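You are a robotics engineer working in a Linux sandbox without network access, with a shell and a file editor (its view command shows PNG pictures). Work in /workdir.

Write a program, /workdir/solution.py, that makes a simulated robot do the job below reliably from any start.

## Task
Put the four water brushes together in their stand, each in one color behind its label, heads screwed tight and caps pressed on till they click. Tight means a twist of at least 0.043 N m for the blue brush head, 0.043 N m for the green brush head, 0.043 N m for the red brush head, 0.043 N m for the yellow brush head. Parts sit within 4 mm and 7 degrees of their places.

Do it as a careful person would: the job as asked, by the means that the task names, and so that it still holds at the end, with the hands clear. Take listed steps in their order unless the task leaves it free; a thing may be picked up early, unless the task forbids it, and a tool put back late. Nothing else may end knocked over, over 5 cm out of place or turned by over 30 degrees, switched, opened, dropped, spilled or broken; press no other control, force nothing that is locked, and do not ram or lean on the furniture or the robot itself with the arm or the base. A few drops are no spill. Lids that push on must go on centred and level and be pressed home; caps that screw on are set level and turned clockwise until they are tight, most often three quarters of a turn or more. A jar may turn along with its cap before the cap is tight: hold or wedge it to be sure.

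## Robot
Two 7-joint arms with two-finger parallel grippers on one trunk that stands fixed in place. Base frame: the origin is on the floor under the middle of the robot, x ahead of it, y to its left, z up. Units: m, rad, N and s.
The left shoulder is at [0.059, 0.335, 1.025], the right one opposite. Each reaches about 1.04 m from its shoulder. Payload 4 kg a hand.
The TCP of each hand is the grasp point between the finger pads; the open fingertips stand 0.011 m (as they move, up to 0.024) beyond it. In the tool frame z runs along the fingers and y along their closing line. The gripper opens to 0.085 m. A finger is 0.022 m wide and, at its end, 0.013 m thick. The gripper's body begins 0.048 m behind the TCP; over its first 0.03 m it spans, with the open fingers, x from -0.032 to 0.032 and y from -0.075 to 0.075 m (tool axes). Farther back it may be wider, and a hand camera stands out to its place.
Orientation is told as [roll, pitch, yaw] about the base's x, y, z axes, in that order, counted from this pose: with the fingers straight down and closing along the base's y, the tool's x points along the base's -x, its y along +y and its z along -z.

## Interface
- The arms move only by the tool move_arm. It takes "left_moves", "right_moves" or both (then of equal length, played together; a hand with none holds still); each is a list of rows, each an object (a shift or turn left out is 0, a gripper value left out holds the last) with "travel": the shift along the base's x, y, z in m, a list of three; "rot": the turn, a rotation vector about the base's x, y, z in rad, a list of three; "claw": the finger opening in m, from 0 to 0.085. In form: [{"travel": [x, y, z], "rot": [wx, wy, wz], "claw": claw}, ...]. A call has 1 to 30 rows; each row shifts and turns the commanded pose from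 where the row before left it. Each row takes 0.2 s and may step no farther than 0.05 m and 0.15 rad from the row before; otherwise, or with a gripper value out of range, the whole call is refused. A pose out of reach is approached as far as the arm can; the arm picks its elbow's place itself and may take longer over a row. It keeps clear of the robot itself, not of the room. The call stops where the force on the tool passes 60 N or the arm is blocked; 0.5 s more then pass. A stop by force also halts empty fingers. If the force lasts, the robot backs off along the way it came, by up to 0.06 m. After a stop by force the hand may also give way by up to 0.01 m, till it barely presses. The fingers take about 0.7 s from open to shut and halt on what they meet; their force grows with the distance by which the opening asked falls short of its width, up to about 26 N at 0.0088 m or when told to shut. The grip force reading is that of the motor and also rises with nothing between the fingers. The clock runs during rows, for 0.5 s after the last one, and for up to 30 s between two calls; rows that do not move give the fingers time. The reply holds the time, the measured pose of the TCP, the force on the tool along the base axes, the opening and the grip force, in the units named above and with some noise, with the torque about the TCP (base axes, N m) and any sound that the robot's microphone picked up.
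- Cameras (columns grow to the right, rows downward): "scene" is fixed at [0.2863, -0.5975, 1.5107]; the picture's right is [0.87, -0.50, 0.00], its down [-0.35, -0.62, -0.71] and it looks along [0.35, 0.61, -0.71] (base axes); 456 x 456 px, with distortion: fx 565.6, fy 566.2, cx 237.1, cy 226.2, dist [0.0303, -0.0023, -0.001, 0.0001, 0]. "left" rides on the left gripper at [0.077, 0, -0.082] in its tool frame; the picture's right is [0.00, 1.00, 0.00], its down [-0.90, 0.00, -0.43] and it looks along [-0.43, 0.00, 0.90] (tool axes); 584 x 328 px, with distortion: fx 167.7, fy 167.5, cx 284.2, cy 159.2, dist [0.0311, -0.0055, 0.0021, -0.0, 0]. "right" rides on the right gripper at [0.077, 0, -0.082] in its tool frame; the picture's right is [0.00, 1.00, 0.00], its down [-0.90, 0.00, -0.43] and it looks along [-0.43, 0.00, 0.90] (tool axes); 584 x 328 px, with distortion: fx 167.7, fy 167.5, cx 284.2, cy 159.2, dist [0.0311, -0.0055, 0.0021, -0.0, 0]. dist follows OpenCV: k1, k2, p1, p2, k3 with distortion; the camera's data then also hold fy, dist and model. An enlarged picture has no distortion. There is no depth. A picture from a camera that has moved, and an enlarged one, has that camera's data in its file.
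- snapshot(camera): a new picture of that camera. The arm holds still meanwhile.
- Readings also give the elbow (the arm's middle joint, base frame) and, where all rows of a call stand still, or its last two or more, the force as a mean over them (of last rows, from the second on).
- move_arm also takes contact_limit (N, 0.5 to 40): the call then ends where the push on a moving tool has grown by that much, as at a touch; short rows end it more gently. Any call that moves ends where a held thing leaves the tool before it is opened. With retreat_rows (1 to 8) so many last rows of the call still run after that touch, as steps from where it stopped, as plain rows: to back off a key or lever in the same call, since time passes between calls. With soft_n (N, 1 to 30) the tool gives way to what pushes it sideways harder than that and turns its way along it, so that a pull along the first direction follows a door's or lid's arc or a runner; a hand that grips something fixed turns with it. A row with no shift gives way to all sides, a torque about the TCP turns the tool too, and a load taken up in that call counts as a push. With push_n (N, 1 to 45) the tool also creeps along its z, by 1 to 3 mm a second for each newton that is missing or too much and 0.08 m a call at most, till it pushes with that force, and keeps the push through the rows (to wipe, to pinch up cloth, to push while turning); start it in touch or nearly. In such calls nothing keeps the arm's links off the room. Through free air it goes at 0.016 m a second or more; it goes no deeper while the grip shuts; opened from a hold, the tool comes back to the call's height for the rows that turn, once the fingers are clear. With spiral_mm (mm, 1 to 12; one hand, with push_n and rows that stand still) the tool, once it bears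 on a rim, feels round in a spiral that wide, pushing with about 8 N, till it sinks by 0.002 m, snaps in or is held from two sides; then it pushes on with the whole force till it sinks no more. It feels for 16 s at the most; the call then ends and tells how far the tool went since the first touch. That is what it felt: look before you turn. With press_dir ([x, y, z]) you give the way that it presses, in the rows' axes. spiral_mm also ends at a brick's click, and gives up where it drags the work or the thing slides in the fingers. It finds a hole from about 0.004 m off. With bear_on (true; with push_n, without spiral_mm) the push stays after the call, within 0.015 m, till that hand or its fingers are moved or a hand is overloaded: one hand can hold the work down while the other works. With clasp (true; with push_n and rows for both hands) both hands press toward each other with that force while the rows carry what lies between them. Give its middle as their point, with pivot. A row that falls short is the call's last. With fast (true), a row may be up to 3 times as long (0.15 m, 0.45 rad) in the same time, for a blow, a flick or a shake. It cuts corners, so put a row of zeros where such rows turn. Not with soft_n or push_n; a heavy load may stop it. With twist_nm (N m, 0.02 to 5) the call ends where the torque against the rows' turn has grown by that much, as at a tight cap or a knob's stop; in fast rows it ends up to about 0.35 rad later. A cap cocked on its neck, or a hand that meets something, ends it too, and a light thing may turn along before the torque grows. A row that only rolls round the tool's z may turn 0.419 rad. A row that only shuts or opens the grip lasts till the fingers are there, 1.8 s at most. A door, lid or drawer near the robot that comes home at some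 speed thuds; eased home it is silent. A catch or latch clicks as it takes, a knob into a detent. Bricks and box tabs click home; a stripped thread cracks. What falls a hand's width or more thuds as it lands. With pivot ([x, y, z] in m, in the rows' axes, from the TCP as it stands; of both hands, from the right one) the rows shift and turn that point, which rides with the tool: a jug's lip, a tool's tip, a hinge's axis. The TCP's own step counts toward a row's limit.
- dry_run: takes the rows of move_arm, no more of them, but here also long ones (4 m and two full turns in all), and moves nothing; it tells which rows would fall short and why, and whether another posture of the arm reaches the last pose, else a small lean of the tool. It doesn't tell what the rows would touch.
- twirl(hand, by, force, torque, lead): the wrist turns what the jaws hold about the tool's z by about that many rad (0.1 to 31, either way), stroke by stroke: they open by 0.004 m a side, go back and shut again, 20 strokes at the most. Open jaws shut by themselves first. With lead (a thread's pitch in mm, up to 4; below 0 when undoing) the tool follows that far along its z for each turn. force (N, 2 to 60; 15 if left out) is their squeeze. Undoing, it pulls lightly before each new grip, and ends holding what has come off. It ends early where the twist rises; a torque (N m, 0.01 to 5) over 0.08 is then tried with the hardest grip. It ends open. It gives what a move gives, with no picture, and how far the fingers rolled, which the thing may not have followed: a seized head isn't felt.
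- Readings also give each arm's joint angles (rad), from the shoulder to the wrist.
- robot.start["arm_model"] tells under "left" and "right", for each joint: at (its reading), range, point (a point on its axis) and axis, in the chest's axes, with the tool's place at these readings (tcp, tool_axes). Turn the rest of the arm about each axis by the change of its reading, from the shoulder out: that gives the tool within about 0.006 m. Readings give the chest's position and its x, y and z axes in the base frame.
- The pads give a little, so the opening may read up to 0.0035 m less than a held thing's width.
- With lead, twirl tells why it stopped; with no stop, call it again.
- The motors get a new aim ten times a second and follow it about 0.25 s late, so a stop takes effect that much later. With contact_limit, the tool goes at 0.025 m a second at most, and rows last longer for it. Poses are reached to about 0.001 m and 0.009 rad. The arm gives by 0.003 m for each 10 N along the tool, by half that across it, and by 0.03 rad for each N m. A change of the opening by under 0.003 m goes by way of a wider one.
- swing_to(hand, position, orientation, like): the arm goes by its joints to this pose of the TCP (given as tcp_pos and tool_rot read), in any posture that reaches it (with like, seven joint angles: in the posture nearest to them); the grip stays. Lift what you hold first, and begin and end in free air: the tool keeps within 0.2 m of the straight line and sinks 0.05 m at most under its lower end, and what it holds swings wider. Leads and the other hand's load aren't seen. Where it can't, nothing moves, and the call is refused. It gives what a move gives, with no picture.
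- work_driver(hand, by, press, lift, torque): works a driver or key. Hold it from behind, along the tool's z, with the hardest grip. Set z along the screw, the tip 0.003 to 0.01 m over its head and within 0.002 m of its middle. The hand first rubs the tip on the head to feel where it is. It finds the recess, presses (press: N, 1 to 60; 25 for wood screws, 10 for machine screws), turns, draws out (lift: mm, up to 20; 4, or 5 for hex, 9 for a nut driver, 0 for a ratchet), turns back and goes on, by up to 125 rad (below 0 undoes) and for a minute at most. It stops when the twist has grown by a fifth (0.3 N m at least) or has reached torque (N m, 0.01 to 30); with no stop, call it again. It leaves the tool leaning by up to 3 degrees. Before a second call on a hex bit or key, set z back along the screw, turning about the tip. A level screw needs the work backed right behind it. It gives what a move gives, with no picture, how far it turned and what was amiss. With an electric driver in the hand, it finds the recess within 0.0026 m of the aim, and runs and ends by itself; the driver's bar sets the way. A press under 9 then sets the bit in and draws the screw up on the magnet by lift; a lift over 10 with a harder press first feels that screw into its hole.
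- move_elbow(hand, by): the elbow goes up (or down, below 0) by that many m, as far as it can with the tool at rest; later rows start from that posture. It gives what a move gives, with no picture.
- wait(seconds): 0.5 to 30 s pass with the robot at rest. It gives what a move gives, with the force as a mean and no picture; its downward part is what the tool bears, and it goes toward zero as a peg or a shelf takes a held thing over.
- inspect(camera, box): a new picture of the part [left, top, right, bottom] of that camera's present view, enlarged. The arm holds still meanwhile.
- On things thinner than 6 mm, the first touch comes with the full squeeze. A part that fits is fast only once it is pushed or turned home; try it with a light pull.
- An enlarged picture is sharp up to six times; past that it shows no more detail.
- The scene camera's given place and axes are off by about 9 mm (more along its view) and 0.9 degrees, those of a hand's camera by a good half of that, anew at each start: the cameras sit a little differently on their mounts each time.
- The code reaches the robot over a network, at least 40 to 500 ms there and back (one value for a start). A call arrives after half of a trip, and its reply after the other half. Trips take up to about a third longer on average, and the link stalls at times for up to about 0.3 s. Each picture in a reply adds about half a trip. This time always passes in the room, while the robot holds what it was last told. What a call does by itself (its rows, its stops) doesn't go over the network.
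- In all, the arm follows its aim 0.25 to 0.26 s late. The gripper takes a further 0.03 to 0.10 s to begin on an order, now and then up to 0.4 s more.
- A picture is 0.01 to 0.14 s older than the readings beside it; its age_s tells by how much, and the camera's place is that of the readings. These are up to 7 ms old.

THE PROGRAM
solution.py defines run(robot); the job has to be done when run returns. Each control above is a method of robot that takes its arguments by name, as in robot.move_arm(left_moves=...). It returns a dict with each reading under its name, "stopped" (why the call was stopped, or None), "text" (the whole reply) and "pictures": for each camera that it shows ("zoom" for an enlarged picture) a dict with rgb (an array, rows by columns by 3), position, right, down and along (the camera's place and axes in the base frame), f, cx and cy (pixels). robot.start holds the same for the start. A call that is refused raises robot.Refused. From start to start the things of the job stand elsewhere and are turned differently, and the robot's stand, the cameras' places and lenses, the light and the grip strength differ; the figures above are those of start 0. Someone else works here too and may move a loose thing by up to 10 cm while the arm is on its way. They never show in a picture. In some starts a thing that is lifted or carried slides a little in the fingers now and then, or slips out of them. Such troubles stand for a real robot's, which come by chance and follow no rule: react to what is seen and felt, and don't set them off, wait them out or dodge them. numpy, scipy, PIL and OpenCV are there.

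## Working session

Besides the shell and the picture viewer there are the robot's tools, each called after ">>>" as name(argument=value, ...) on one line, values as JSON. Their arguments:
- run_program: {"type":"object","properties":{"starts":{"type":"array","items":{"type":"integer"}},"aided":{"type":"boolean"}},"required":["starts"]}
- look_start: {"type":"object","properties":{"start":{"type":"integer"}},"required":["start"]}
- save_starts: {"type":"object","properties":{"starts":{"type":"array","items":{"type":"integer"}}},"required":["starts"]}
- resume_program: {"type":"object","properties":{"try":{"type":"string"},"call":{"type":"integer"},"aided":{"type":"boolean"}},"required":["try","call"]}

Start 0 reads:
time: 0.0
left_tcp_pos: [0.5068, 0.1967, 1.0325]
left_tool_rot: [0.0, 0.0, 0.0]
left_wrist_force: [0.7, -0.3, -0.5]
left_wrist_torque: [-0.01, -0.02, 0.02]
left_width: 0.085
left_finger_force: 0.1
left_joint angles: [-0.225, 0.522, -0.853, 1.391, 0.391, 1.403, 2.517]
left_elbow: [0.2593, 0.3866, 1.3936]
right_tcp_pos: [0.4343, -0.1511, 1.1056]
right_tool_rot: [0.0, 0.0, 0.0]
right_wrist_force: [-0.3, 0.2, -0.2]
right_wrist_torque: [-0.01, -0.02, -0.03]
right_width: 0.0853
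right_finger_force: 0.1
right_joint angles: [0.016, 0.297, -0.602, 1.37, 0.166, 1.525, 2.538]
right_elbow: [0.18, -0.3344, 1.4291]
chest position: [-0.0001, -0.0003, 1.0248]
chest axes: [[1.0, -0.0002, 0.0], [0.0002, 1.0, 0.0], [0.0, 0.0, 1.0]]
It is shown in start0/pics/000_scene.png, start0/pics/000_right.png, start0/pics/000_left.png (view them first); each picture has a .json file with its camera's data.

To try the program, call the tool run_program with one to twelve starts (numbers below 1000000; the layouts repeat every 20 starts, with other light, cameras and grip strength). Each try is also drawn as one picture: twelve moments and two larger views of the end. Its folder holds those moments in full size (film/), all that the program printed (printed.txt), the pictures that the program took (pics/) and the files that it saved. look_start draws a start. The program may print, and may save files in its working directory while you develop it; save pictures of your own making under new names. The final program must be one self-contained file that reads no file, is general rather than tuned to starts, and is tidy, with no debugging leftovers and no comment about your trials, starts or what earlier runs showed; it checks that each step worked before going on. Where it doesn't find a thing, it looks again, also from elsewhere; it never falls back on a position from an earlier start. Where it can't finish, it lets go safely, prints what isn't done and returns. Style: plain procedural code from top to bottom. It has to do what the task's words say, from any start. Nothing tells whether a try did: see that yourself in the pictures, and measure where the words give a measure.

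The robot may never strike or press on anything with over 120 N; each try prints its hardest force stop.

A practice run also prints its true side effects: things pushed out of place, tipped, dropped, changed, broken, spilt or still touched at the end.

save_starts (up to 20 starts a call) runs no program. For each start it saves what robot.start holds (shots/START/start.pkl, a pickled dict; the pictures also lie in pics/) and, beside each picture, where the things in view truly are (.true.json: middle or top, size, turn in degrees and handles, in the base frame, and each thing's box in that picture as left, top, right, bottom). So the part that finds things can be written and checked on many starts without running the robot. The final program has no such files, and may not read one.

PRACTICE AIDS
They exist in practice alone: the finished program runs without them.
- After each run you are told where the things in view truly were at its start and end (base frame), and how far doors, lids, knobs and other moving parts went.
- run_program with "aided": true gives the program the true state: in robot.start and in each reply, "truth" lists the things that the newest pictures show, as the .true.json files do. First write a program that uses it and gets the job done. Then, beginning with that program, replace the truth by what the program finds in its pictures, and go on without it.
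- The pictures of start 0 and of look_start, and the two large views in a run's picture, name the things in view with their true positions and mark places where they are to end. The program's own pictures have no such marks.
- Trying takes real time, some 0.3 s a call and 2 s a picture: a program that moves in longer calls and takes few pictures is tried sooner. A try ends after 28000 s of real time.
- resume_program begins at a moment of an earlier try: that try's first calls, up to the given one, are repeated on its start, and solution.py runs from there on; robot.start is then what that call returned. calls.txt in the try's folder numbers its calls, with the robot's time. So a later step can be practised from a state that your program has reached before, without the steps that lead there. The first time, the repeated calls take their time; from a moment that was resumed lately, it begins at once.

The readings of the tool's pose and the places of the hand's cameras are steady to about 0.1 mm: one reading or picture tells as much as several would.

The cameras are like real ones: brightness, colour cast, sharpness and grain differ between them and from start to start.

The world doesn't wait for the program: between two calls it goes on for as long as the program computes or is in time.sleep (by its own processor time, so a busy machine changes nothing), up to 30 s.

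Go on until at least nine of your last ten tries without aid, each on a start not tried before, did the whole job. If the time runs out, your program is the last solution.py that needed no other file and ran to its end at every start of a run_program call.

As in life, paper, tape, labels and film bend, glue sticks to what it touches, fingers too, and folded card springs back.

```bash
cd /workdir; ls -laR . | head -50; cat start0/pics/*.json; nproc; free -g; python3 -c "import cv2, scipy, numpy, sys; print(cv2.__version__, scipy.__version__, numpy.__version__, sys.version)"
```

```text
.:
total 16
drwxr-xr-x  4 agent agent 4096 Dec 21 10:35 .
drwxr-xr-x 22 root  root  4096 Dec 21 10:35 ..
drwxr-xr-x  2 agent agent 4096 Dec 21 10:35 pics
drwxr-xr-x  3 agent agent 4096 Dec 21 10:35 start0

./pics:
total 8
drwxr-xr-x 2 agent agent 4096 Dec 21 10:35 .
drwxr-xr-x 4 agent agent 4096 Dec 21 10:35 ..

./start0:
total 12
drwxr-xr-x 3 agent agent 4096 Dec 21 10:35 .
drwxr-xr-x 4 agent agent 4096 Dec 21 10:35 ..
drwxr-xr-x 2 agent agent 4096 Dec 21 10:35 pics

./start0/pics:
total 884
drwxr-xr-x 2 agent agent   4096 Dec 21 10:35 .
drwxr-xr-x 3 agent agent   4096 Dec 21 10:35 ..
-rw-r--r-- 1 agent agent    267 Jan  1  1970 000_left.json
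-rw-r--r-- 1 agent agent 279347 Jan  1  1970 000_left.png
-rw-r--r-- 1 agent agent    273 Jan  1  1970 000_right.json
-rw-r--r-- 1 agent agent 261256 Jan  1  1970 000_right.png
-rw-r--r-- 1 agent agent    275 Jan  1  1970 000_scene.json
-rw-r--r-- 1 agent agent 339108 Jan  1  1970 000_scene.png
{"position": [0.4297, 0.1957, 1.1147], "right": [0.0001, 1.0, -0.0001], "down": [0.9024, -0.0, 0.431], "along": [0.431, -0.0002, -0.9024], "f": 167.7, "cx": 284.2, "cy": 159.2, "fy": 167.5, "dist": [0.0311, -0.0055, 0.0021, -0.0, 0], "model": "radial", "age_s": 0.04}{"position": [0.3579, -0.1513, 1.1872], "right": [0.0005, 1.0, -0.0004], "down": [0.9025, -0.0002, 0.4307], "along": [0.4307, -0.0005, -0.9025], "f": 167.7, "cx": 284.2, "cy": 159.2, "fy": 167.5, "dist": [0.0311, -0.0055, 0.0021, -0.0, 0], "model": "radial", "age_s": 0.05}{"position": [0.2863, -0.5975, 1.5107], "right": [0.8681, -0.4964, 0.0], "down": [-0.3518, -0.6151, -0.7056], "along": [0.3503, 0.6125, -0.7086], "f": 565.6, "cx": 237.1, "cy": 226.2, "fy": 566.2, "dist": [0.0303, -0.0023, -0.001, 0.0001, 0], "model": "radial", "age_s": 0.1}2
               total        used        free      shared  buff/cache   available
Mem:               3           0           3           0           0           3
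Swap:              0           0           0
4.12.0 1.16.1 2.3.5 3.13.15 (main, Aug  5 2026, 12:25:43) [GCC 15.3.0]
```

View /workdir/start0/pics/000_scene.png

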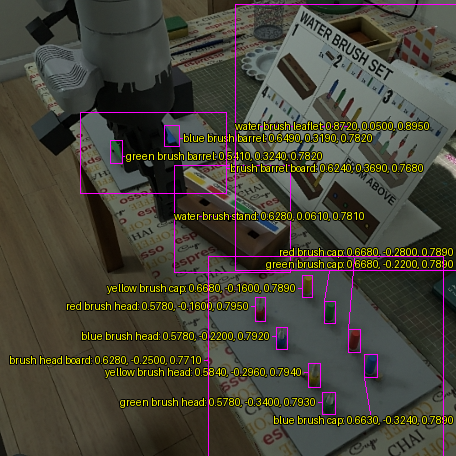

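View /workdir/start0/pics/000_right.png

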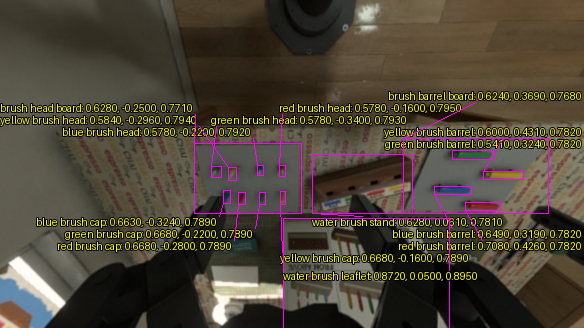

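View /workdir/start0/pics/000_left.png

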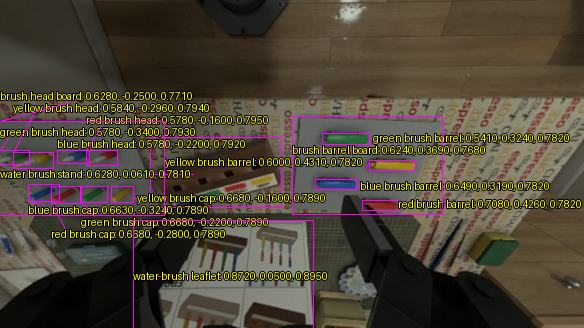

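>>> save_starts(starts=[0,1,2,3,4,5,6,7,8,9,10,11,12,13,14,15,16,17,18,19])

```text
shots/0: start.pkl, pics/000_scene.true.json, pics/000_right.true.json, pics/000_left.true.json
shots/1: start.pkl, pics/000_scene.true.json, pics/000_right.true.json, pics/000_left.true.json
shots/2: start.pkl, pics/000_scene.true.json, pics/000_right.true.json, pics/000_left.true.json
shots/3: start.pkl, pics/000_scene.true.json, pics/000_right.true.json, pics/000_left.true.json
shots/4: start.pkl, pics/000_scene.true.json, pics/000_right.true.json, pics/000_left.true.json
shots/5: start.pkl, pics/000_scene.true.json, pics/000_right.true.json, pics/000_left.true.json
shots/6: start.pkl, pics/000_scene.true.json, pics/000_right.true.json, pics/000_left.true.json
shots/7: start.pkl, pics/000_scene.true.json, pics/000_right.true.json, pics/000_left.true.json
shots/8: start.pkl, pics/000_scene.true.json, pics/000_right.true.json, pics/000_left.true.json
shots/9: start.pkl, pics/000_scene.true.json, pics/000_right.true.json, pics/000_left.true.json
shots/10: start.pkl, pics/000_scene.true.json, pics/000_right.true.json, pics/000_left.true.json
shots/11: start.pkl, pics/000_scene.true.json, pics/000_right.true.json, pics/000_left.true.json
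shots/12: start.pkl, pics/000_scene.true.json, pics/000_right.true.json, pics/000_left.true.json
shots/13: start.pkl, pics/000_scene.true.json, pics/000_right.true.json, pics/000_left.true.json
shots/14: start.pkl, pics/000_scene.true.json, pics/000_right.true.json, pics/000_left.true.json
shots/15: start.pkl, pics/000_scene.true.json, pics/000_right.true.json, pics/000_left.true.json
shots/16: start.pkl, pics/000_scene.true.json, pics/000_right.true.json, pics/000_left.true.json
shots/17: start.pkl, pics/000_scene.true.json, pics/000_right.true.json, pics/000_left.true.json
shots/18: start.pkl, pics/000_scene.true.json, pics/000_right.true.json, pics/000_left.true.json
shots/19: start.pkl, pics/000_scene.true.json, pics/000_right.true.json, pics/000_left.true.json
```

```bash
cd /workdir; ls shots/0 shots/0/pics; cat shots/0/pics/000_right.true.json; python3 -c "
import pickle
s=pickle.load(open('shots/0/start.pkl','rb'))
for k,v in s.items():
    if k=='pictures':
        for c,p in v.items(): print(c,{a:(b if a!='rgb' else b.shape) for a,b in p.items()})
    else: print(k,repr(v))
"
```

```text
shots/0:
pics
start.pkl

shots/0/pics:
000_left.json
000_left.png
000_left.true.json
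000_right.json
000_right.png
000_right.true.json
000_scene.json
000_scene.png
000_scene.true.json
{"time_s": 0.0, "things": [{"name": "water brush stand", "centre": [0.628, 0.061, 0.781], "size": [0.25, 0.1, 0.042], "yaw": 107.0, "tilt": 0, "foot_top_z": [0.76, 0.802], "box": [312, 154, 412, 213]}, {"name": "blue brush barrel", "centre": [0.649, 0.319, 0.782], "size": [0.018, 0.013, 0.09], "yaw": -3.0, "tilt": 90, "foot_top_z": [0.776, 0.789], "box": [434, 186, 471, 194]}, {"name": "green brush barrel", "centre": [0.541, 0.324, 0.782], "size": [0.018, 0.013, 0.09], "yaw": -3.0, "tilt": 90, "foot_top_z": [0.776, 0.789], "box": [452, 150, 492, 159]}, {"name": "red brush barrel", "centre": [0.708, 0.426, 0.782], "size": [0.018, 0.013, 0.09], "yaw": -3.0, "tilt": 90, "foot_top_z": [0.776, 0.789], "box": [465, 202, 500, 210]}, {"name": "yellow brush barrel", "centre": [0.6, 0.431, 0.782], "size": [0.018, 0.013, 0.09], "yaw": -3.0, "tilt": 90, "foot_top_z": [0.776, 0.789], "box": [483, 171, 523, 179]}, {"name": "blue brush head", "centre": [0.578, -0.22, 0.792], "size": [0.016, 0.016, 0.048], "yaw": -90.0, "tilt": 0, "foot_top_z": [0.768, 0.816], "box": [257, 165, 263, 175]}, {"name": "blue brush cap", "centre": [0.663, -0.324, 0.789], "size": [0.014, 0.014, 0.042], "yaw": 8.0, "tilt": 0, "foot_top_z": [0.768, 0.81], "box": [223, 190, 230, 203]}, {"name": "green brush head", "centre": [0.578, -0.34, 0.793], "size": [0.016, 0.016, 0.051], "yaw": -90.0, "tilt": 0, "foot_top_z": [0.768, 0.819], "box": [211, 166, 221, 177]}, {"name": "green brush cap", "centre": [0.668, -0.22, 0.789], "size": [0.014, 0.014, 0.042], "yaw": -90.0, "tilt": 0, "foot_top_z": [0.768, 0.81], "box": [259, 192, 265, 204]}, {"name": "red brush head", "centre": [0.578, -0.16, 0.795], "size": [0.016, 0.016, 0.054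], "yaw": -90.0, "tilt": 0, "foot_top_z": [0.768, 0.822], "box": [279, 165, 285, 176]}, {"name": "red brush cap", "centre": [0.668, -0.28, 0.789], "size": [0.014, 0.014, 0.042], "yaw": -90.0, "tilt": 0, "foot_top_z": [0.768, 0.81], "box": [238, 192, 245, 204]}, {"name": "yellow brush head", "centre": [0.584, -0.296, 0.794], "size": [0.016, 0.016, 0.053], "yaw": -77.0, "tilt": 0, "foot_top_z": [0.768, 0.821], "box": [228, 167, 236, 180]}, {"name": "yellow brush cap", "centre": [0.668, -0.16, 0.789], "size": [0.014, 0.014, 0.042], "yaw": -90.0, "tilt": 0, "foot_top_z": [0.768, 0.81], "box": [280, 191, 285, 204]}, {"name": "brush barrel board", "centre": [0.624, 0.369, 0.768], "size": [0.28, 0.235, 0.016], "yaw": -93.0, "tilt": 0, "foot_top_z": [0.76, 0.776], "box": [403, 138, 548, 213]}, {"name": "brush head board", "centre": [0.628, -0.25, 0.771], "size": [0.28, 0.235, 0.022], "yaw": -90.0, "tilt": 0, "foot_top_z": [0.76, 0.782], "box": [194, 143, 301, 213]}, {"name": "water brush leaflet", "centre": [0.872, 0.05, 0.895], "size": [0.42, 0.193, 0.265], "yaw": -90.0, "tilt": 0, "foot_top_z": [0.762, 1.027], "box": [283, 218, 449, 332]}]}stopped None
text 'time: 0.0\nleft_tcp_pos: [0.5068, 0.1967, 1.0325]\nleft_tool_rot: [0.0, 0.0, 0.0]\nleft_wrist_force: [0.7, -0.3, -0.5]\nleft_wrist_torque: [-0.01, -0.02, 0.02]\nleft_width: 0.085\nleft_finger_force: 0.1\nleft_joint angles: [-0.225, 0.522, -0.853, 1.391, 0.391, 1.403, 2.517]\nleft_elbow: [0.2593, 0.3866, 1.3936]\nright_tcp_pos: [0.4343, -0.1511, 1.1056]\nright_tool_rot: [0.0, 0.0, 0.0]\nright_wrist_force: [-0.3, 0.2, -0.2]\nright_wrist_torque: [-0.01, -0.02, -0.03]\nright_width: 0.0853\nright_finger_force: 0.1\nright_joint angles: [0.016, 0.297, -0.602, 1.37, 0.166, 1.525, 2.538]\nright_elbow: [0.18, -0.3344, 1.4291]\nchest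 position: [-0.0001, -0.0003, 1.0248]\nchest axes: [[1.0, -0.0002, 0.0], [0.0002, 1.0, 0.0], [0.0, 0.0, 1.0]]'
time 0.0
left_tcp_pos [0.5068, 0.1967, 1.0325]
left_tool_rot [0.0, 0.0, 0.0]
left_wrist_force [0.7, -0.3, -0.5]
left_wrist_torque [-0.01, -0.02, 0.02]
left_width 0.085
left_finger_force 0.1
left_joint angles [-0.225, 0.522, -0.853, 1.391, 0.391, 1.403, 2.517]
left_elbow [0.2593, 0.3866, 1.3936]
right_tcp_pos [0.4343, -0.1511, 1.1056]
right_tool_rot [0.0, 0.0, 0.0]
right_wrist_force [-0.3, 0.2, -0.2]
right_wrist_torque [-0.01, -0.02, -0.03]
right_width 0.0853
right_finger_force 0.1
right_joint angles [0.016, 0.297, -0.602, 1.37, 0.166, 1.525, 2.538]
right_elbow [0.18, -0.3344, 1.4291]
chest position [-0.0001, -0.0003, 1.0248]
chest axes [[1.0, -0.0002, 0.0], [0.0002, 1.0, 0.0], [0.0, 0.0, 1.0]]
scene {'position': array([ 0.2863, -0.5975,  1.5107]), 'right': array([ 0.8681, -0.4964,  0.    ]), 'down': array([-0.3518, -0.6151, -0.7056]), 'along': array([ 0.3503,  0.6125, -0.7086]), 'f': 565.6, 'cx': 237.1, 'cy': 226.2, 'fy': 566.2, 'dist': array([ 0.0303, -0.0023, -0.001 ,  0.0001,  0.    ]), 'model': 'radial', 'age_s': 0.1, 'rgb': (456, 456, 3)}
right {'position': array([ 0.3579, -0.1513,  1.1872]), 'right': array([ 5.e-04,  1.e+00, -4.e-04]), 'down': array([ 9.025e-01, -2.000e-04,  4.307e-01]), 'along': array([ 4.307e-01, -5.000e-04, -9.025e-01]), 'f': 167.7, 'cx': 284.2, 'cy': 159.2, 'fy': 167.5, 'dist': array([ 0.0311, -0.0055,  0.0021, -0.    ,  0.    ]), 'model': 'radial', 'age_s': 0.05, 'rgb': (328, 584, 3)}
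left {'position': array([0.4297, 0.1957, 1.1147]), 'right': array([ 1.e-04,  1.e+00, -1.e-04]), 'down': array([ 0.9024, -0.    ,  0.431 ]), 'along': array([ 4.310e-01, -2.000e-04, -9.024e-01]), 'f': 167.7, 'cx': 284.2, 'cy': 159.2, 'fy': 167.5, 'dist': array([ 0.0311, -0.0055,  0.0021, -0.    ,  0.    ]), 'model': 'radial', 'age_s': 0.04, 'rgb': (328, 584, 3)}
arm_model {'left': {'at': [-0.22585, 0.52116, -0.85364, 1.39068, 0.39095, 1.40342, 2.51642], 'range': [[-3.05433, 3.05433], [-2.19911, 2.19911], [-3.05433, 3.05433], [0.03491, 2.53073], [-3.05433, 3.05433], [-2.04204, 2.04204], [-3.05433, 3.05433]], 'point': [[0.06, 0.33, -0.1284], [0.0588, 0.3352, 0.0], [0.1595, 0.3649, 0.1824], [0.2584, 0.3834, 0.3673], [0.422, 0.2581, 0.3349], [0.5066, 0.1968, 0.3173], [0.5065, 0.1967, 0.1498]], 'axis': [[0.0, 0.0, -1.0], [-0.224, 0.9746, 0.0], [0.4853, 0.1115, 0.8672], [0.4897, 0.787, -0.3753], [0.7996, -0.577, -0.1666], [0.5853, 0.8108, 0.0005], [0.0003, 0.0004, -1.0]], 'slides': [False, False, False, False, False, False, False], 'tcp': [0.5066, 0.1968, 0.0078], 'tool_axes': [[-1.0, 0.0001, -0.0003], [0.0001, 1.0, 0.0004], [0.0003, 0.0004, -1.0]]}, 'right': {'at': [0.01501, 0.29618, -0.60144, 1.37043, 0.16616, 1.52507, 2.53788], 'range': [[-3.05433, 3.05433], [-2.19911, 2.19911], [-3.05433, 3.05433], [0.03491, 2.53073], [-3.05433, 3.05433], [-2.04204, 2.04204], [-3.05433, 3.05433]], 'point': [[0.06, -0.33, -0.1284], [0.0601, -0.3354, 0.0], [0.1216, -0.3408, 0.2012], [0.1794, -0.3347, 0.4035], [0.3473, -0.2113, 0.3951], [0.4344, -0.1512, 0.3902], [0.4343, -0.151, 0.2228]], 'axis': [[0.0, 0.0, 1.0], [-0.015, 0.9999, 0.0], [-0.2918, -0.0044, -0.9565], [-0.5535, 0.8163, 0.1651], [-0.8225, -0.5669, 0.0455], [-0.5675, 0.8234, 0.0], [-0.0001, 0.0, 1.0]], 'slides': [False, False, False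, False, False, False, False], 'tcp': [0.4343, -0.151, 0.0807], 'tool_axes': [[-1.0, 0.0004, -0.0001], [0.0004, 1.0, 0.0], [0.0001, 0.0, -1.0]]}}
```

```bash
cd /workdir; mkdir -p v; python3 -c "
import cv2,numpy as np
ims=[cv2.imread(f'shots/{i}/pics/000_scene.png') for i in range(20)]
print([i.shape for i in ims])
ims=[cv2.resize(i,(456,456)) for i in ims]
cv2.imwrite('v/a.png',np.vstack([np.hstack(ims[r*4:r*4+4]) for r in range(3)]))
cv2.imwrite('v/b.png',np.vstack([np.hstack(ims[r*4:r*4+4]) for r in range(3,5)]))
"
```

```text
[(456, 456, 3), (456, 456, 3), (456, 456, 3), (456, 456, 3), (456, 456, 3), (456, 456, 3), (456, 456, 3), (456, 456, 3), (456, 456, 3), (456, 456, 3), (456, 456, 3), (456, 456, 3), (456, 456, 3), (456, 456, 3), (456, 456, 3), (456, 456, 3), (456, 456, 3), (456, 456, 3), (456, 456, 3), (456, 456, 3)]
```

View /workdir/v/a.png

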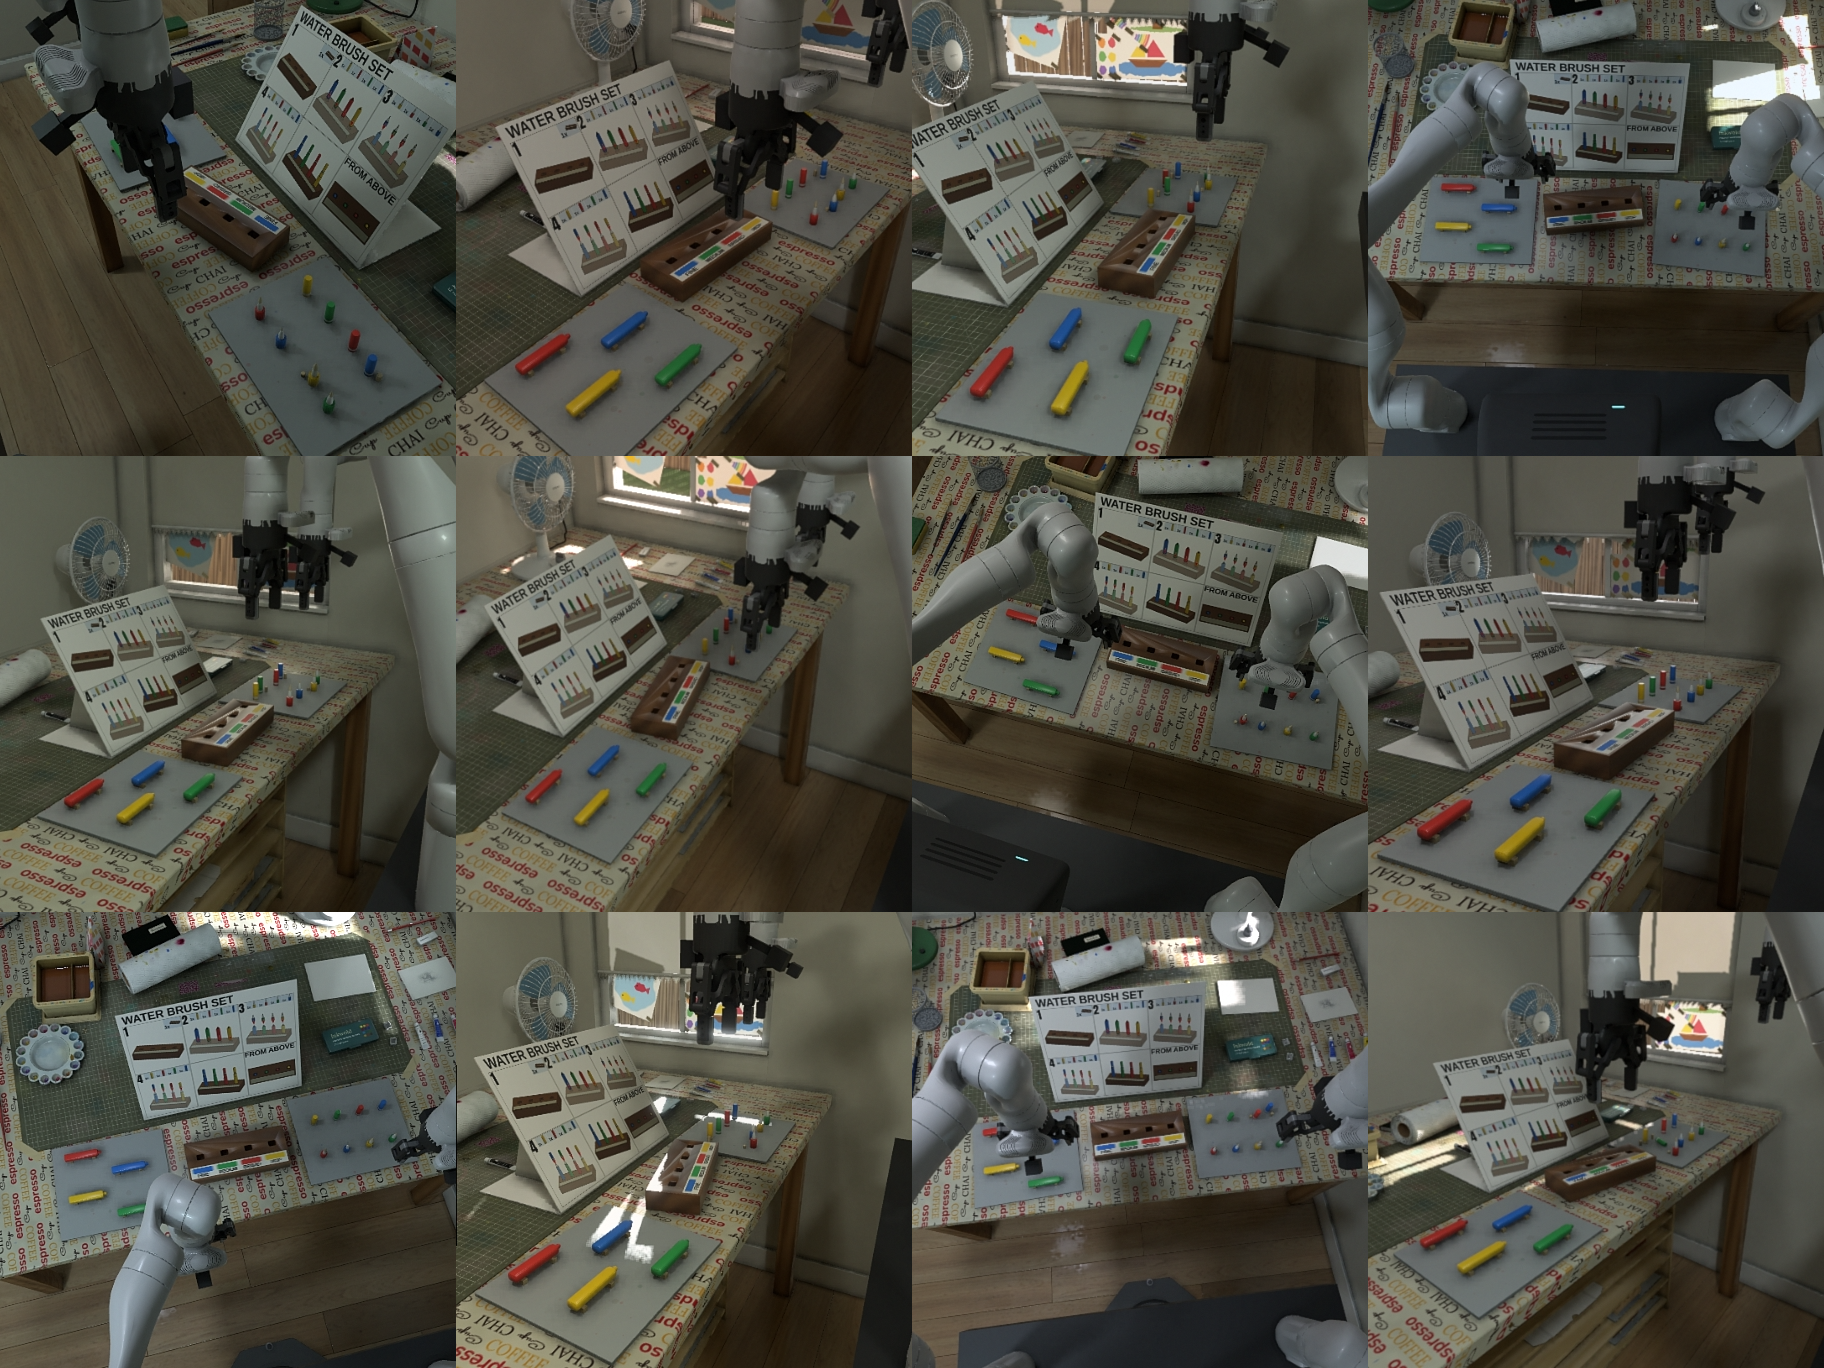

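```bash
cd /workdir; python3 -c "
import json,pickle
for i in range(20):
    T={}
    for c in ['scene','left','right']:
        for t in json.load(open(f'shots/{i}/pics/000_{c}.true.json'))['things']: T[t['name']]=t
    s=pickle.load(open(f'shots/{i}/start.pkl','rb'))
    print(i, 'L',s['left_tcp_pos'],'R',s['right_tcp_pos'],s['chest position'], s['pictures']['scene']['position'])
    for n in ['water brush stand','brush barrel board','brush head board','water brush leaflet']:
        t=T.get(n); print('   ',n,t and (t['centre'],t['size'],t['yaw']))
    if i<4:
      for n,t in T.items():
        if 'board' not in n and n.split()[0]!='water': print('      ',n,t['centre'],t['size'],t['yaw'],t['tilt'])
"
```

```text
0 L [0.5068, 0.1967, 1.0325] R [0.4343, -0.1511, 1.1056] [-0.0001, -0.0003, 1.0248] [ 0.2863 -0.5975  1.5107]
    water brush stand ([0.628, 0.061, 0.781], [0.25, 0.1, 0.042], 107.0)
    brush barrel board ([0.624, 0.369, 0.768], [0.28, 0.235, 0.016], -93.0)
    brush head board ([0.628, -0.25, 0.771], [0.28, 0.235, 0.022], -90.0)
    water brush leaflet ([0.872, 0.05, 0.895], [0.42, 0.193, 0.265], -90.0)
       blue brush barrel [0.649, 0.319, 0.782] [0.018, 0.013, 0.09] -3.0 90
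       green brush barrel [0.541, 0.324, 0.782] [0.018, 0.013, 0.09] -3.0 90
       red brush barrel [0.708, 0.426, 0.782] [0.018, 0.013, 0.09] -3.0 90
       yellow brush barrel [0.6, 0.431, 0.782] [0.018, 0.013, 0.09] -3.0 90
       blue brush head [0.578, -0.22, 0.792] [0.016, 0.016, 0.048] -90.0 0
       blue brush cap [0.663, -0.324, 0.789] [0.014, 0.014, 0.042] 8.0 0
       green brush head [0.578, -0.34, 0.793] [0.016, 0.016, 0.051] -90.0 0
       green brush cap [0.668, -0.22, 0.789] [0.014, 0.014, 0.042] -90.0 0
       red brush head [0.578, -0.16, 0.795] [0.016, 0.016, 0.054] -90.0 0
       red brush cap [0.668, -0.28, 0.789] [0.014, 0.014, 0.042] -90.0 0
       yellow brush head [0.584, -0.296, 0.794] [0.016, 0.016, 0.053] -77.0 0
       yellow brush cap [0.668, -0.16, 0.789] [0.014, 0.014, 0.042] -90.0 0
1 L [0.451, 0.0902, 1.0286] R [0.4491, -0.3061, 1.0788] [-0.0, -0.0, 1.0247] [0.1429 0.6365 1.39  ]
    water brush stand ([0.625, -0.061, 0.781], [0.25, 0.1, 0.042], -95.0)
    brush barrel board ([0.578, 0.232, 0.768], [0.28, 0.235, 0.016], -93.0)
    brush head board ([0.572, -0.362, 0.771], [0.28, 0.235, 0.022], -90.0)
    water brush leaflet ([0.822, -0.05, 0.895], [0.42, 0.193, 0.265], -90.0)
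       blue brush barrel [0.603, 0.182, 0.782] [0.018, 0.013, 0.09] -3.0 90
       green brush barrel [0.495, 0.187, 0.782] [0.018, 0.013, 0.09] -3.0 90
       red brush barrel [0.662, 0.289, 0.782] [0.018, 0.013, 0.09] -3.0 90
       yellow brush barrel [0.554, 0.294, 0.782] [0.018, 0.013, 0.09] -3.0 90
       blue brush head [0.514, -0.341, 0.792] [0.016, 0.016, 0.048] 70.0 0
       blue brush cap [0.594, -0.455, 0.789] [0.014, 0.014, 0.042] -18.0 0
       green brush head [0.522, -0.452, 0.793] [0.016, 0.016, 0.051] -90.0 0
       green brush cap [0.612, -0.333, 0.789] [0.014, 0.014, 0.042] -90.0 0
       red brush head [0.523, -0.272, 0.795] [0.016, 0.016, 0.054] -90.0 0
       red brush cap [0.612, -0.393, 0.789] [0.014, 0.014, 0.042] -90.0 0
       yellow brush head [0.522, -0.392, 0.794] [0.016, 0.016, 0.053] -90.0 0
       yellow brush cap [0.613, -0.273, 0.789] [0.014, 0.014, 0.042] -90.0 0
2 L [0.4404, 0.1324, 1.0493] R [0.4995, -0.2154, 1.0262] [0.0001, -0.0002, 1.025] [0.3084 0.8791 1.2555]
    water brush stand ([0.556, 0.04, 0.781], [0.25, 0.1, 0.042], -93.0)
    brush barrel board ([0.576, 0.35, 0.768], [0.28, 0.235, 0.016], -89.0)
    brush head board ([0.579, -0.26, 0.771], [0.28, 0.235, 0.022], -90.0)
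    water brush leaflet None
       blue brush barrel [0.604, 0.302, 0.782] [0.018, 0.013, 0.09] 1.0 90
       green brush barrel [0.496, 0.3, 0.782] [0.018, 0.013, 0.09] 1.0 90
       red brush barrel [0.656, 0.413, 0.782] [0.018, 0.013, 0.09] 1.0 90
       yellow brush barrel [0.548, 0.411, 0.782] [0.018, 0.013, 0.09] 1.0 90
       blue brush head [0.529, -0.23, 0.792] [0.016, 0.016, 0.048] -90.0 0
       blue brush cap [0.603, -0.352, 0.789] [0.014, 0.014, 0.042] 134.0 0
       green brush head [0.528, -0.35, 0.793] [0.016, 0.016, 0.051] -90.0 0
       green brush cap [0.602, -0.245, 0.789] [0.014, 0.014, 0.042] 155.0 0
       red brush head [0.529, -0.17, 0.795] [0.016, 0.016, 0.054] -90.0 0
       red brush cap [0.618, -0.29, 0.789] [0.014, 0.014, 0.042] -90.0 0
       yellow brush head [0.517, -0.307, 0.794] [0.016, 0.016, 0.053] -78.0 0
       yellow brush cap [0.619, -0.17, 0.789] [0.014, 0.014, 0.042] -90.0 0Traceback (most recent call last):
  File "<string>", line 13, in <module>
    if 'board' not in n and n.split()[0]!='water': print('      ',n,t['centre'],t['size'],t['yaw'],t['tilt'])
                                                                                ~^^^^^^^^
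KeyError: 'size'
```

```bash
cd /workdir; python3 -c "
import json,pickle
for i in range(20):
    T={}
    for c in ['scene','left','right']:
        for t in json.load(open(f'shots/{i}/pics/000_{c}.true.json'))['things']:
            if 'size' in t: T[t['name']]=t
            else: print('   ??',t)
    s=pickle.load(open(f'shots/{i}/start.pkl','rb'))
    print(i, 'L',s['left_tcp_pos'],'R',s['right_tcp_pos'],s['chest position'], {c:(round(p['f']),p['rgb'].shape[:2]) for c,p in s['pictures'].items()})
    print('    ',[(T[n]['centre'],T[n]['yaw']) if n in T else None for n in ['water brush stand','brush barrel board','brush head board','water brush leaflet']])
"
```

```text
0 L [0.5068, 0.1967, 1.0325] R [0.4343, -0.1511, 1.1056] [-0.0001, -0.0003, 1.0248] {'scene': (566, (456, 456)), 'right': (168, (328, 584)), 'left': (168, (328, 584))}
     [([0.628, 0.061, 0.781], 107.0), ([0.624, 0.369, 0.768], -93.0), ([0.628, -0.25, 0.771], -90.0), ([0.872, 0.05, 0.895], -90.0)]
1 L [0.451, 0.0902, 1.0286] R [0.4491, -0.3061, 1.0788] [-0.0, -0.0, 1.0247] {'scene': (571, (456, 456)), 'right': (168, (328, 584)), 'left': (168, (328, 584))}
     [([0.625, -0.061, 0.781], -95.0), ([0.578, 0.232, 0.768], -93.0), ([0.572, -0.362, 0.771], -90.0), ([0.822, -0.05, 0.895], -90.0)]
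   ?? {'name': 'watercolour set lid', 'centre': [0.834, -0.325, 0.779], 'handles': [[0.799, -0.328, 0.777]], 'moves': 'turns', 'axis': [-0.07, 1.0, 0.0], 'pivot': [0.869, -0.323, 0.774], 'now': -0.0, 'shut_open': [0.0, 184.0], 'box': [168, 158, 194, 180]}
   ?? {'name': 'watercolour set lid', 'centre': [0.834, -0.325, 0.779], 'handles': [[0.799, -0.328, 0.777]], 'moves': 'turns', 'axis': [-0.07, 1.0, 0.0], 'pivot': [0.869, -0.323, 0.774], 'now': -0.0, 'shut_open': [0.0, 184.0], 'box': [104, 240, 154, 259]}
   ?? {'name': 'watercolour set lid', 'centre': [0.834, -0.325, 0.779], 'handles': [[0.799, -0.328, 0.777]], 'moves': 'turns', 'axis': [-0.07, 1.0, 0.0], 'pivot': [0.869, -0.323, 0.774], 'now': -0.0, 'shut_open': [0.0, 184.0], 'box': [216, 231, 269, 252]}
2 L [0.4404, 0.1324, 1.0493] R [0.4995, -0.2154, 1.0262] [0.0001, -0.0002, 1.025] {'scene': (546, (456, 456)), 'right': (168, (328, 584)), 'left': (168, (328, 584))}
     [([0.556, 0.04, 0.781], -93.0), ([0.576, 0.35, 0.768], -89.0), ([0.579, -0.26, 0.771], -90.0), None]
3 L [0.5203, 0.1562, 1.031] R [0.4628, -0.285, 1.0466] [-0.0001, -0.0001, 1.025] {'scene': (566, (456, 456)), 'right': (168, (328, 584)), 'left': (168, (328, 584))}
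     [([0.555, 0.009, 0.781], -83.0), ([0.528, 0.3, 0.768], -90.0), ([0.525, -0.291, 0.771], -96.0), ([0.772, 0.0, 0.895], -90.0)]
4 L [0.4445, 0.118, 1.0766] R [0.4913, -0.2323, 1.0194] [0.0001, -0.0001, 1.0247] {'scene': (628, (456, 456)), 'right': (168, (328, 584)), 'left': (168, (328, 584))}
     [([0.567, 0.012, 0.781], -86.0), ([0.578, 0.3, 0.768], -90.0), ([0.578, -0.3, 0.771], -90.0), ([0.822, 0.0, 0.895], -90.0)]
5 L [0.4506, 0.0922, 1.0537] R [0.4918, -0.2314, 1.0323] [0.0, -0.0, 1.0248] {'scene': (628, (456, 456)), 'right': (168, (328, 584)), 'left': (168, (328, 584))}
     [([0.691, -0.005, 0.781], -79.0), ([0.672, 0.291, 0.768], -91.0), ([0.678, -0.3, 0.771], -90.0), None]
6 L [0.4546, 0.0692, 1.0824] R [0.4643, -0.2827, 1.0618] [0.0, 0.0, 1.0248] {'scene': (603, (456, 456)), 'right': (168, (328, 584)), 'left': (168, (328, 584))}
     [([0.581, -0.06, 0.781], -91.0), ([0.52, 0.242, 0.768], -93.0), ([0.529, -0.351, 0.771], -87.0), ([0.772, -0.05, 0.895], -90.0)]
7 L [0.3754, 0.0256, 1.0419] R [0.412, -0.3546, 1.087] [0.0, -0.0001, 1.0247] {'scene': (564, (456, 456)), 'right': (168, (328, 584)), 'left': (168, (328, 584))}
     [([0.466, -0.039, 0.781], -94.0), ([0.459, 0.246, 0.768], -89.0), ([0.478, -0.365, 0.771], -93.0), ([0.722, -0.05, 0.895], -90.0)]
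8 L [0.4391, 0.1369, 1.0483] R [0.5176, -0.3545, 1.0132] [0.0, 0.0001, 1.0247] {'scene': (581, (456, 456)), 'right': (168, (328, 584)), 'left': (168, (328, 584))}
     [([0.674, 0.001, 0.781], -92.0), ([0.68, 0.314, 0.768], -92.0), ([0.678, -0.3, 0.771], -90.0), None]
   ?? {'name': 'watercolour set lid', 'centre': [0.784, -0.325, 0.779], 'handles': [[0.749, -0.328, 0.777]], 'moves': 'turns', 'axis': [-0.07, 1.0, 0.0], 'pivot': [0.819, -0.323, 0.774], 'now': -0.0, 'shut_open': [0.0, 184.0], 'box': [197, 185, 225, 203]}
   ?? {'name': 'watercolour set lid', 'centre': [0.784, -0.325, 0.779], 'handles': [[0.749, -0.328, 0.777]], 'moves': 'turns', 'axis': [-0.07, 1.0, 0.0], 'pivot': [0.819, -0.323, 0.774], 'now': -0.0, 'shut_open': [0.0, 184.0], 'box': [89, 222, 146, 242]}
   ?? {'name': 'watercolour set lid', 'centre': [0.784, -0.325, 0.779], 'handles': [[0.749, -0.328, 0.777]], 'moves': 'turns', 'axis': [-0.07, 1.0, 0.0], 'pivot': [0.819, -0.323, 0.774], 'now': -0.0, 'shut_open': [0.0, 184.0], 'box': [228, 212, 277, 232]}
9 L [0.4191, 0.1892, 1.0963] R [0.4943, -0.2261, 1.061] [0.0, 0.0001, 1.0247] {'scene': (485, (456, 456)), 'right': (168, (328, 584)), 'left': (168, (328, 584))}
     [([0.534, 0.044, 0.781], -76.0), ([0.518, 0.348, 0.768], -95.0), ([0.528, -0.25, 0.771], -90.0), None]
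10 L [0.5124, 0.1807, 1.031] R [0.4404, -0.3181, 1.1207] [0.0002, 0.0001, 1.0247] {'scene': (398, (456, 456)), 'right': (168, (328, 584)), 'left': (168, (328, 584))}
     [([0.594, -0.013, 0.781], -88.0), ([0.574, 0.293, 0.768], -87.0), ([0.578, -0.3, 0.771], -90.0), ([0.822, 0.0, 0.895], -90.0)]
11 L [0.5124, 0.1801, 1.0436] R [0.4478, -0.3082, 1.1172] [0.0, 0.0001, 1.0247] {'scene': (435, (456, 456)), 'right': (168, (328, 584)), 'left': (168, (328, 584))}
     [([0.683, -0.002, 0.781], -103.0), ([0.661, 0.306, 0.768], -90.0), ([0.678, -0.3, 0.771], -90.0), None]
12 L [0.5387, 0.0711, 1.0636] R [0.467, -0.2781, 1.049] [0.0001, 0.0002, 1.0249] {'scene': (528, (456, 456)), 'right': (168, (328, 584)), 'left': (168, (328, 584))}
     [([0.56, -0.045, 0.781], -98.0), ([0.576, 0.264, 0.768], -93.0), ([0.571, -0.345, 0.771], -89.0), ([0.822, -0.05, 0.895], -90.0)]
   ?? {'name': 'watercolour set lid', 'centre': [0.784, -0.375, 0.779], 'handles': [[0.749, -0.378, 0.777]], 'moves': 'turns', 'axis': [-0.07, 1.0, 0.0], 'pivot': [0.819, -0.373, 0.774], 'now': -0.0, 'shut_open': [0.0, 184.0], 'box': [399, 234, 452, 271]}
   ?? {'name': 'watercolour set lid', 'centre': [0.784, -0.375, 0.779], 'handles': [[0.749, -0.378, 0.777]], 'moves': 'turns', 'axis': [-0.07, 1.0, 0.0], 'pivot': [0.819, -0.373, 0.774], 'now': -0.0, 'shut_open': [0.0, 184.0], 'box': [99, 214, 154, 233]}
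   ?? {'name': 'watercolour set lid', 'centre': [0.784, -0.375, 0.779], 'handles': [[0.749, -0.378, 0.777]], 'moves': 'turns', 'axis': [-0.07, 1.0, 0.0], 'pivot': [0.819, -0.373, 0.774], 'now': -0.0, 'shut_open': [0.0, 184.0], 'box': [237, 212, 296, 235]}
13 L [0.4465, 0.1105, 1.0918] R [0.5277, -0.3389, 1.017] [-0.0001, 0.0002, 1.0246] {'scene': (464, (456, 456)), 'right': (168, (328, 584)), 'left': (168, (328, 584))}
     [([0.567, 0.002, 0.781], -89.0), None, ([0.527, -0.329, 0.771], -92.0), None]
14 L [0.4311, 0.1592, 1.0599] R [0.3992, -0.2291, 1.1064] [-0.0, -0.0001, 1.0249] {'scene': (591, (456, 456)), 'right': (168, (328, 584)), 'left': (168, (328, 584))}
     [([0.564, 0.009, 0.781], -91.0), ([0.582, 0.322, 0.768], -91.0), ([0.579, -0.29, 0.771], -91.0), None]
15 L [0.4437, 0.1201, 1.1197] R [0.4149, -0.199, 1.0963] [0.0001, -0.0001, 1.0248] {'scene': (483, (456, 456)), 'right': (168, (328, 584)), 'left': (168, (328, 584))}
     [([0.659, -0.004, 0.781], -90.0), ([0.628, 0.317, 0.768], -94.0), ([0.622, -0.296, 0.771], -89.0), None]
16 L [0.4549, 0.0656, 1.07] R [0.4486, -0.3066, 1.1169] [0.0002, -0.0, 1.0248] {'scene': (580, (456, 456)), 'right': (168, (328, 584)), 'left': (168, (328, 584))}
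     [([0.612, -0.057, 0.781], -87.0), ([0.572, 0.26, 0.768], -90.0), ([0.578, -0.35, 0.771], -90.0), ([0.822, -0.05, 0.895], -90.0)]
17 L [0.5046, 0.2015, 1.0262] R [0.4419, -0.1272, 1.0653] [-0.0, 0.0, 1.0248] {'scene': (628, (456, 456)), 'right': (168, (328, 584)), 'left': (168, (328, 584))}
     [([0.597, 0.098, 0.781], -76.0), ([0.581, 0.408, 0.768], -93.0), ([0.578, -0.2, 0.771], -90.0), ([0.822, 0.1, 0.895], -90.0)]
18 L [0.4448, 0.116, 1.0847] R [0.4419, -0.3163, 1.0787] [-0.0001, 0.0001, 1.0248] {'scene': (515, (456, 456)), 'right': (168, (328, 584)), 'left': (168, (328, 584))}
     [([0.559, -0.001, 0.781], 111.0), ([0.574, 0.302, 0.768], -91.0), ([0.578, -0.3, 0.771], -90.0), None]
   ?? {'name': 'watercolour set lid', 'centre': [0.734, -0.375, 0.779], 'handles': [[0.699, -0.378, 0.777]], 'moves': 'turns', 'axis': [-0.07, 1.0, 0.0], 'pivot': [0.769, -0.373, 0.774], 'now': -0.0, 'shut_open': [0.0, 184.0], 'box': [254, 102, 307, 143]}
   ?? {'name': 'watercolour set lid', 'centre': [0.734, -0.375, 0.779], 'handles': [[0.699, -0.378, 0.777]], 'moves': 'turns', 'axis': [-0.07, 1.0, 0.0], 'pivot': [0.769, -0.373, 0.774], 'now': -0.0, 'shut_open': [0.0, 184.0], 'box': [89, 207, 150, 230]}
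   ?? {'name': 'watercolour set lid', 'centre': [0.734, -0.375, 0.779], 'handles': [[0.699, -0.378, 0.777]], 'moves': 'turns', 'axis': [-0.07, 1.0, 0.0], 'pivot': [0.769, -0.373, 0.774], 'now': -0.0, 'shut_open': [0.0, 184.0], 'box': [278, 183, 333, 207]}
19 L [0.4511, 0.0894, 1.0687] R [0.5308, -0.4279, 1.062] [0.0001, 0.0, 1.0247] {'scene': (599, (456, 456)), 'right': (168, (328, 584)), 'left': (168, (328, 584))}
     [([0.513, -0.017, 0.781], -92.0), None, ([0.471, -0.326, 0.771], -84.0), None]
```

View /workdir/v/b.png

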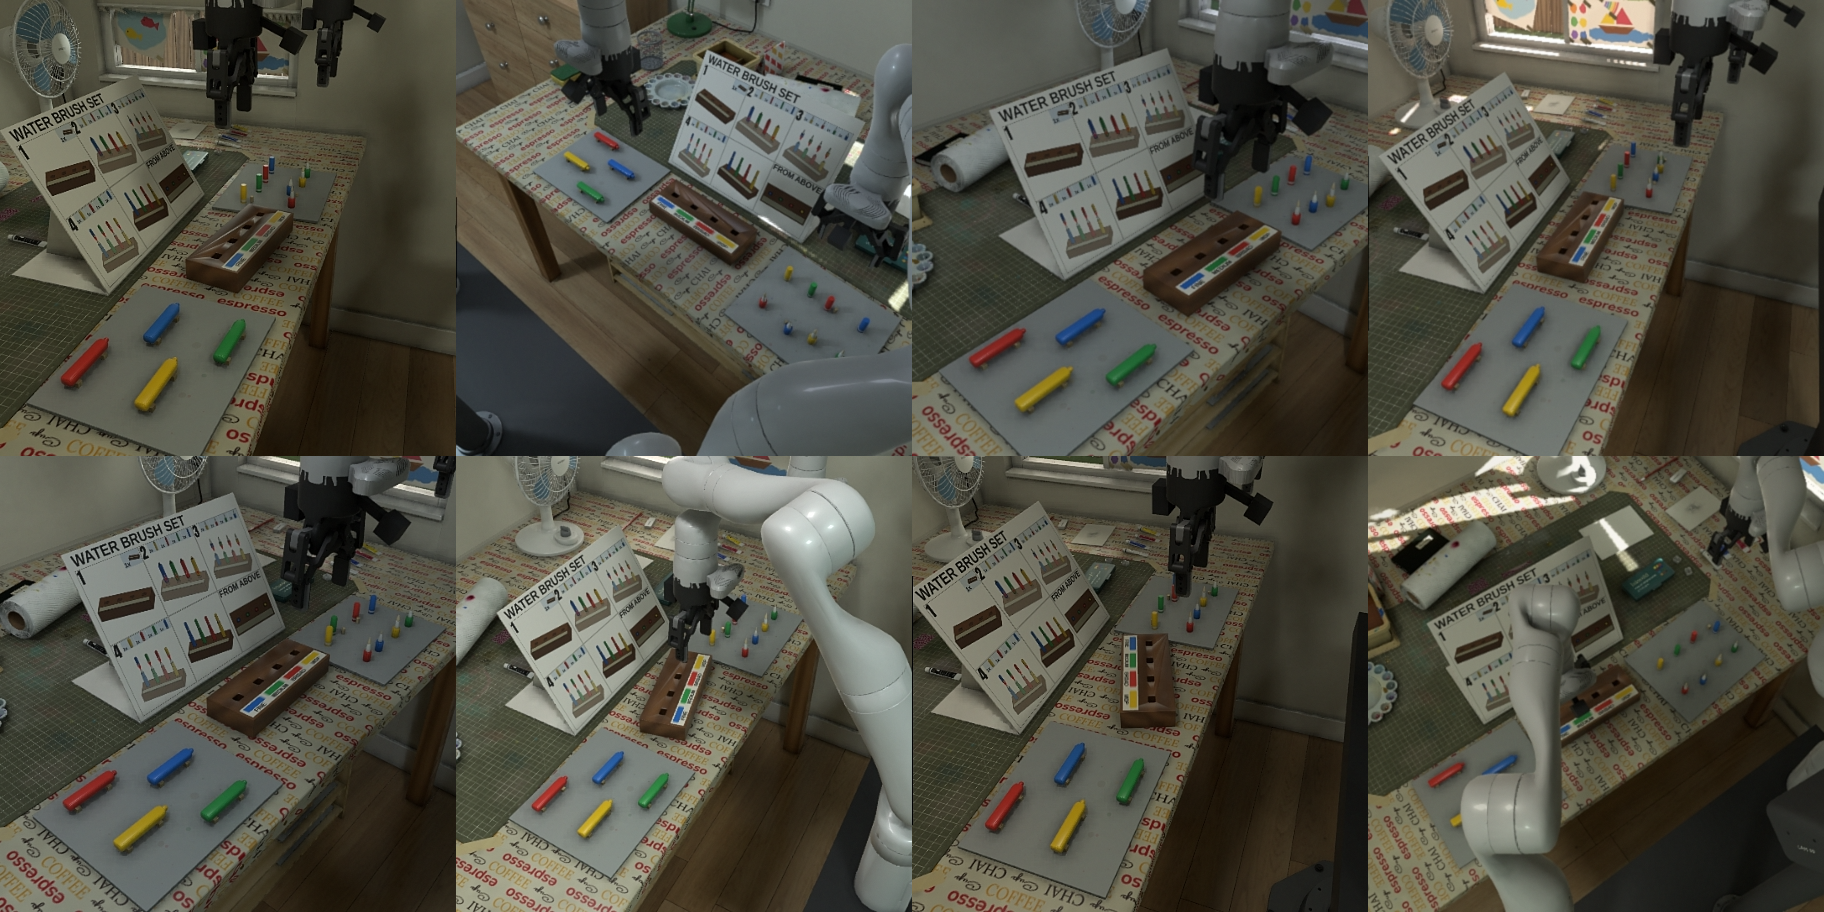

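```bash
cd /workdir; cat > solution.py <<'EOF'
import numpy as np, cv2, pickle
from scipy.spatial.transform import Rotation as Rot
R0=np.diag([-1.,1,-1])
def run(robot):
    s=robot.start
    T={t['name']:t for t in s['truth']}
    print(s['truth'])
    st={'r':s}
    def pose(h):
        r=st['r']; return np.array(r[h+'_tcp_pos']), Rot.from_euler('xyz',r[h+'_tool_rot']).as_matrix()@R0
    def go(h,p,R=None,claw=None):
        p0,Q=pose(h)
        if R is None: R=Q
        d=np.array(p)-p0; w=Rot.from_matrix(R@Q.T).as_rotvec()
        n=int(max(1,np.ceil(np.linalg.norm(d)/.045),np.ceil(np.linalg.norm(w)/.14)))
        row={'travel':(d/n).tolist(),'rot':(w/n).tolist()}
        if claw is not None: row['claw']=claw
        st['r']=robot.move_arm(**{h+'_moves':[row]*n})
        print(st['r']['text'], list(st['r']['pictures']))
    def shot(name,cam,box=None):
        r=robot.snapshot(camera=cam) if box is None else robot.inspect(camera=cam,box=box)
        print(name,r['text'],{k:{a:(b if a!='rgb' else b.shape) for a,b in v.items()} for k,v in r['pictures'].items()})
        for k,v in r['pictures'].items():
            cv2.imwrite(name+'.png',v['rgb'][:,:,::-1])
    shot('leaf','scene',[30,50,270,290])
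    shot('leaf1','scene',[40,90,160,210])
    shot('leaf2','scene',[130,70,250,190])
    shot('leaf3','scene',[80,170,200,290])
    shot('leaf4','scene',[160,130,280,250])
    c=np.array(T['blue brush barrel']['centre'])
    go('left',c+[0,0,.10])
    shot('barrel','left')
    shot('barrelz','left',[200,110,370,210])
    shot('barrels','scene',[130,290,210,370])
    c=np.array(T['yellow brush head']['centre'])
    go('right',c+[0,0,.09])
    shot('head','right')
    shot('headz','right',[200,110,370,210])
    shot('headz2','right',[240,130,330,190])
    shot('heads','scene',[310,150,410,250])
    c=np.array(T['water brush stand']['centre'])
    go('left',c+[0,0,.12])
    shot('stand','left')
    shot('standz','left',[160,90,410,230])
EOF
```

```text
(no output)
```

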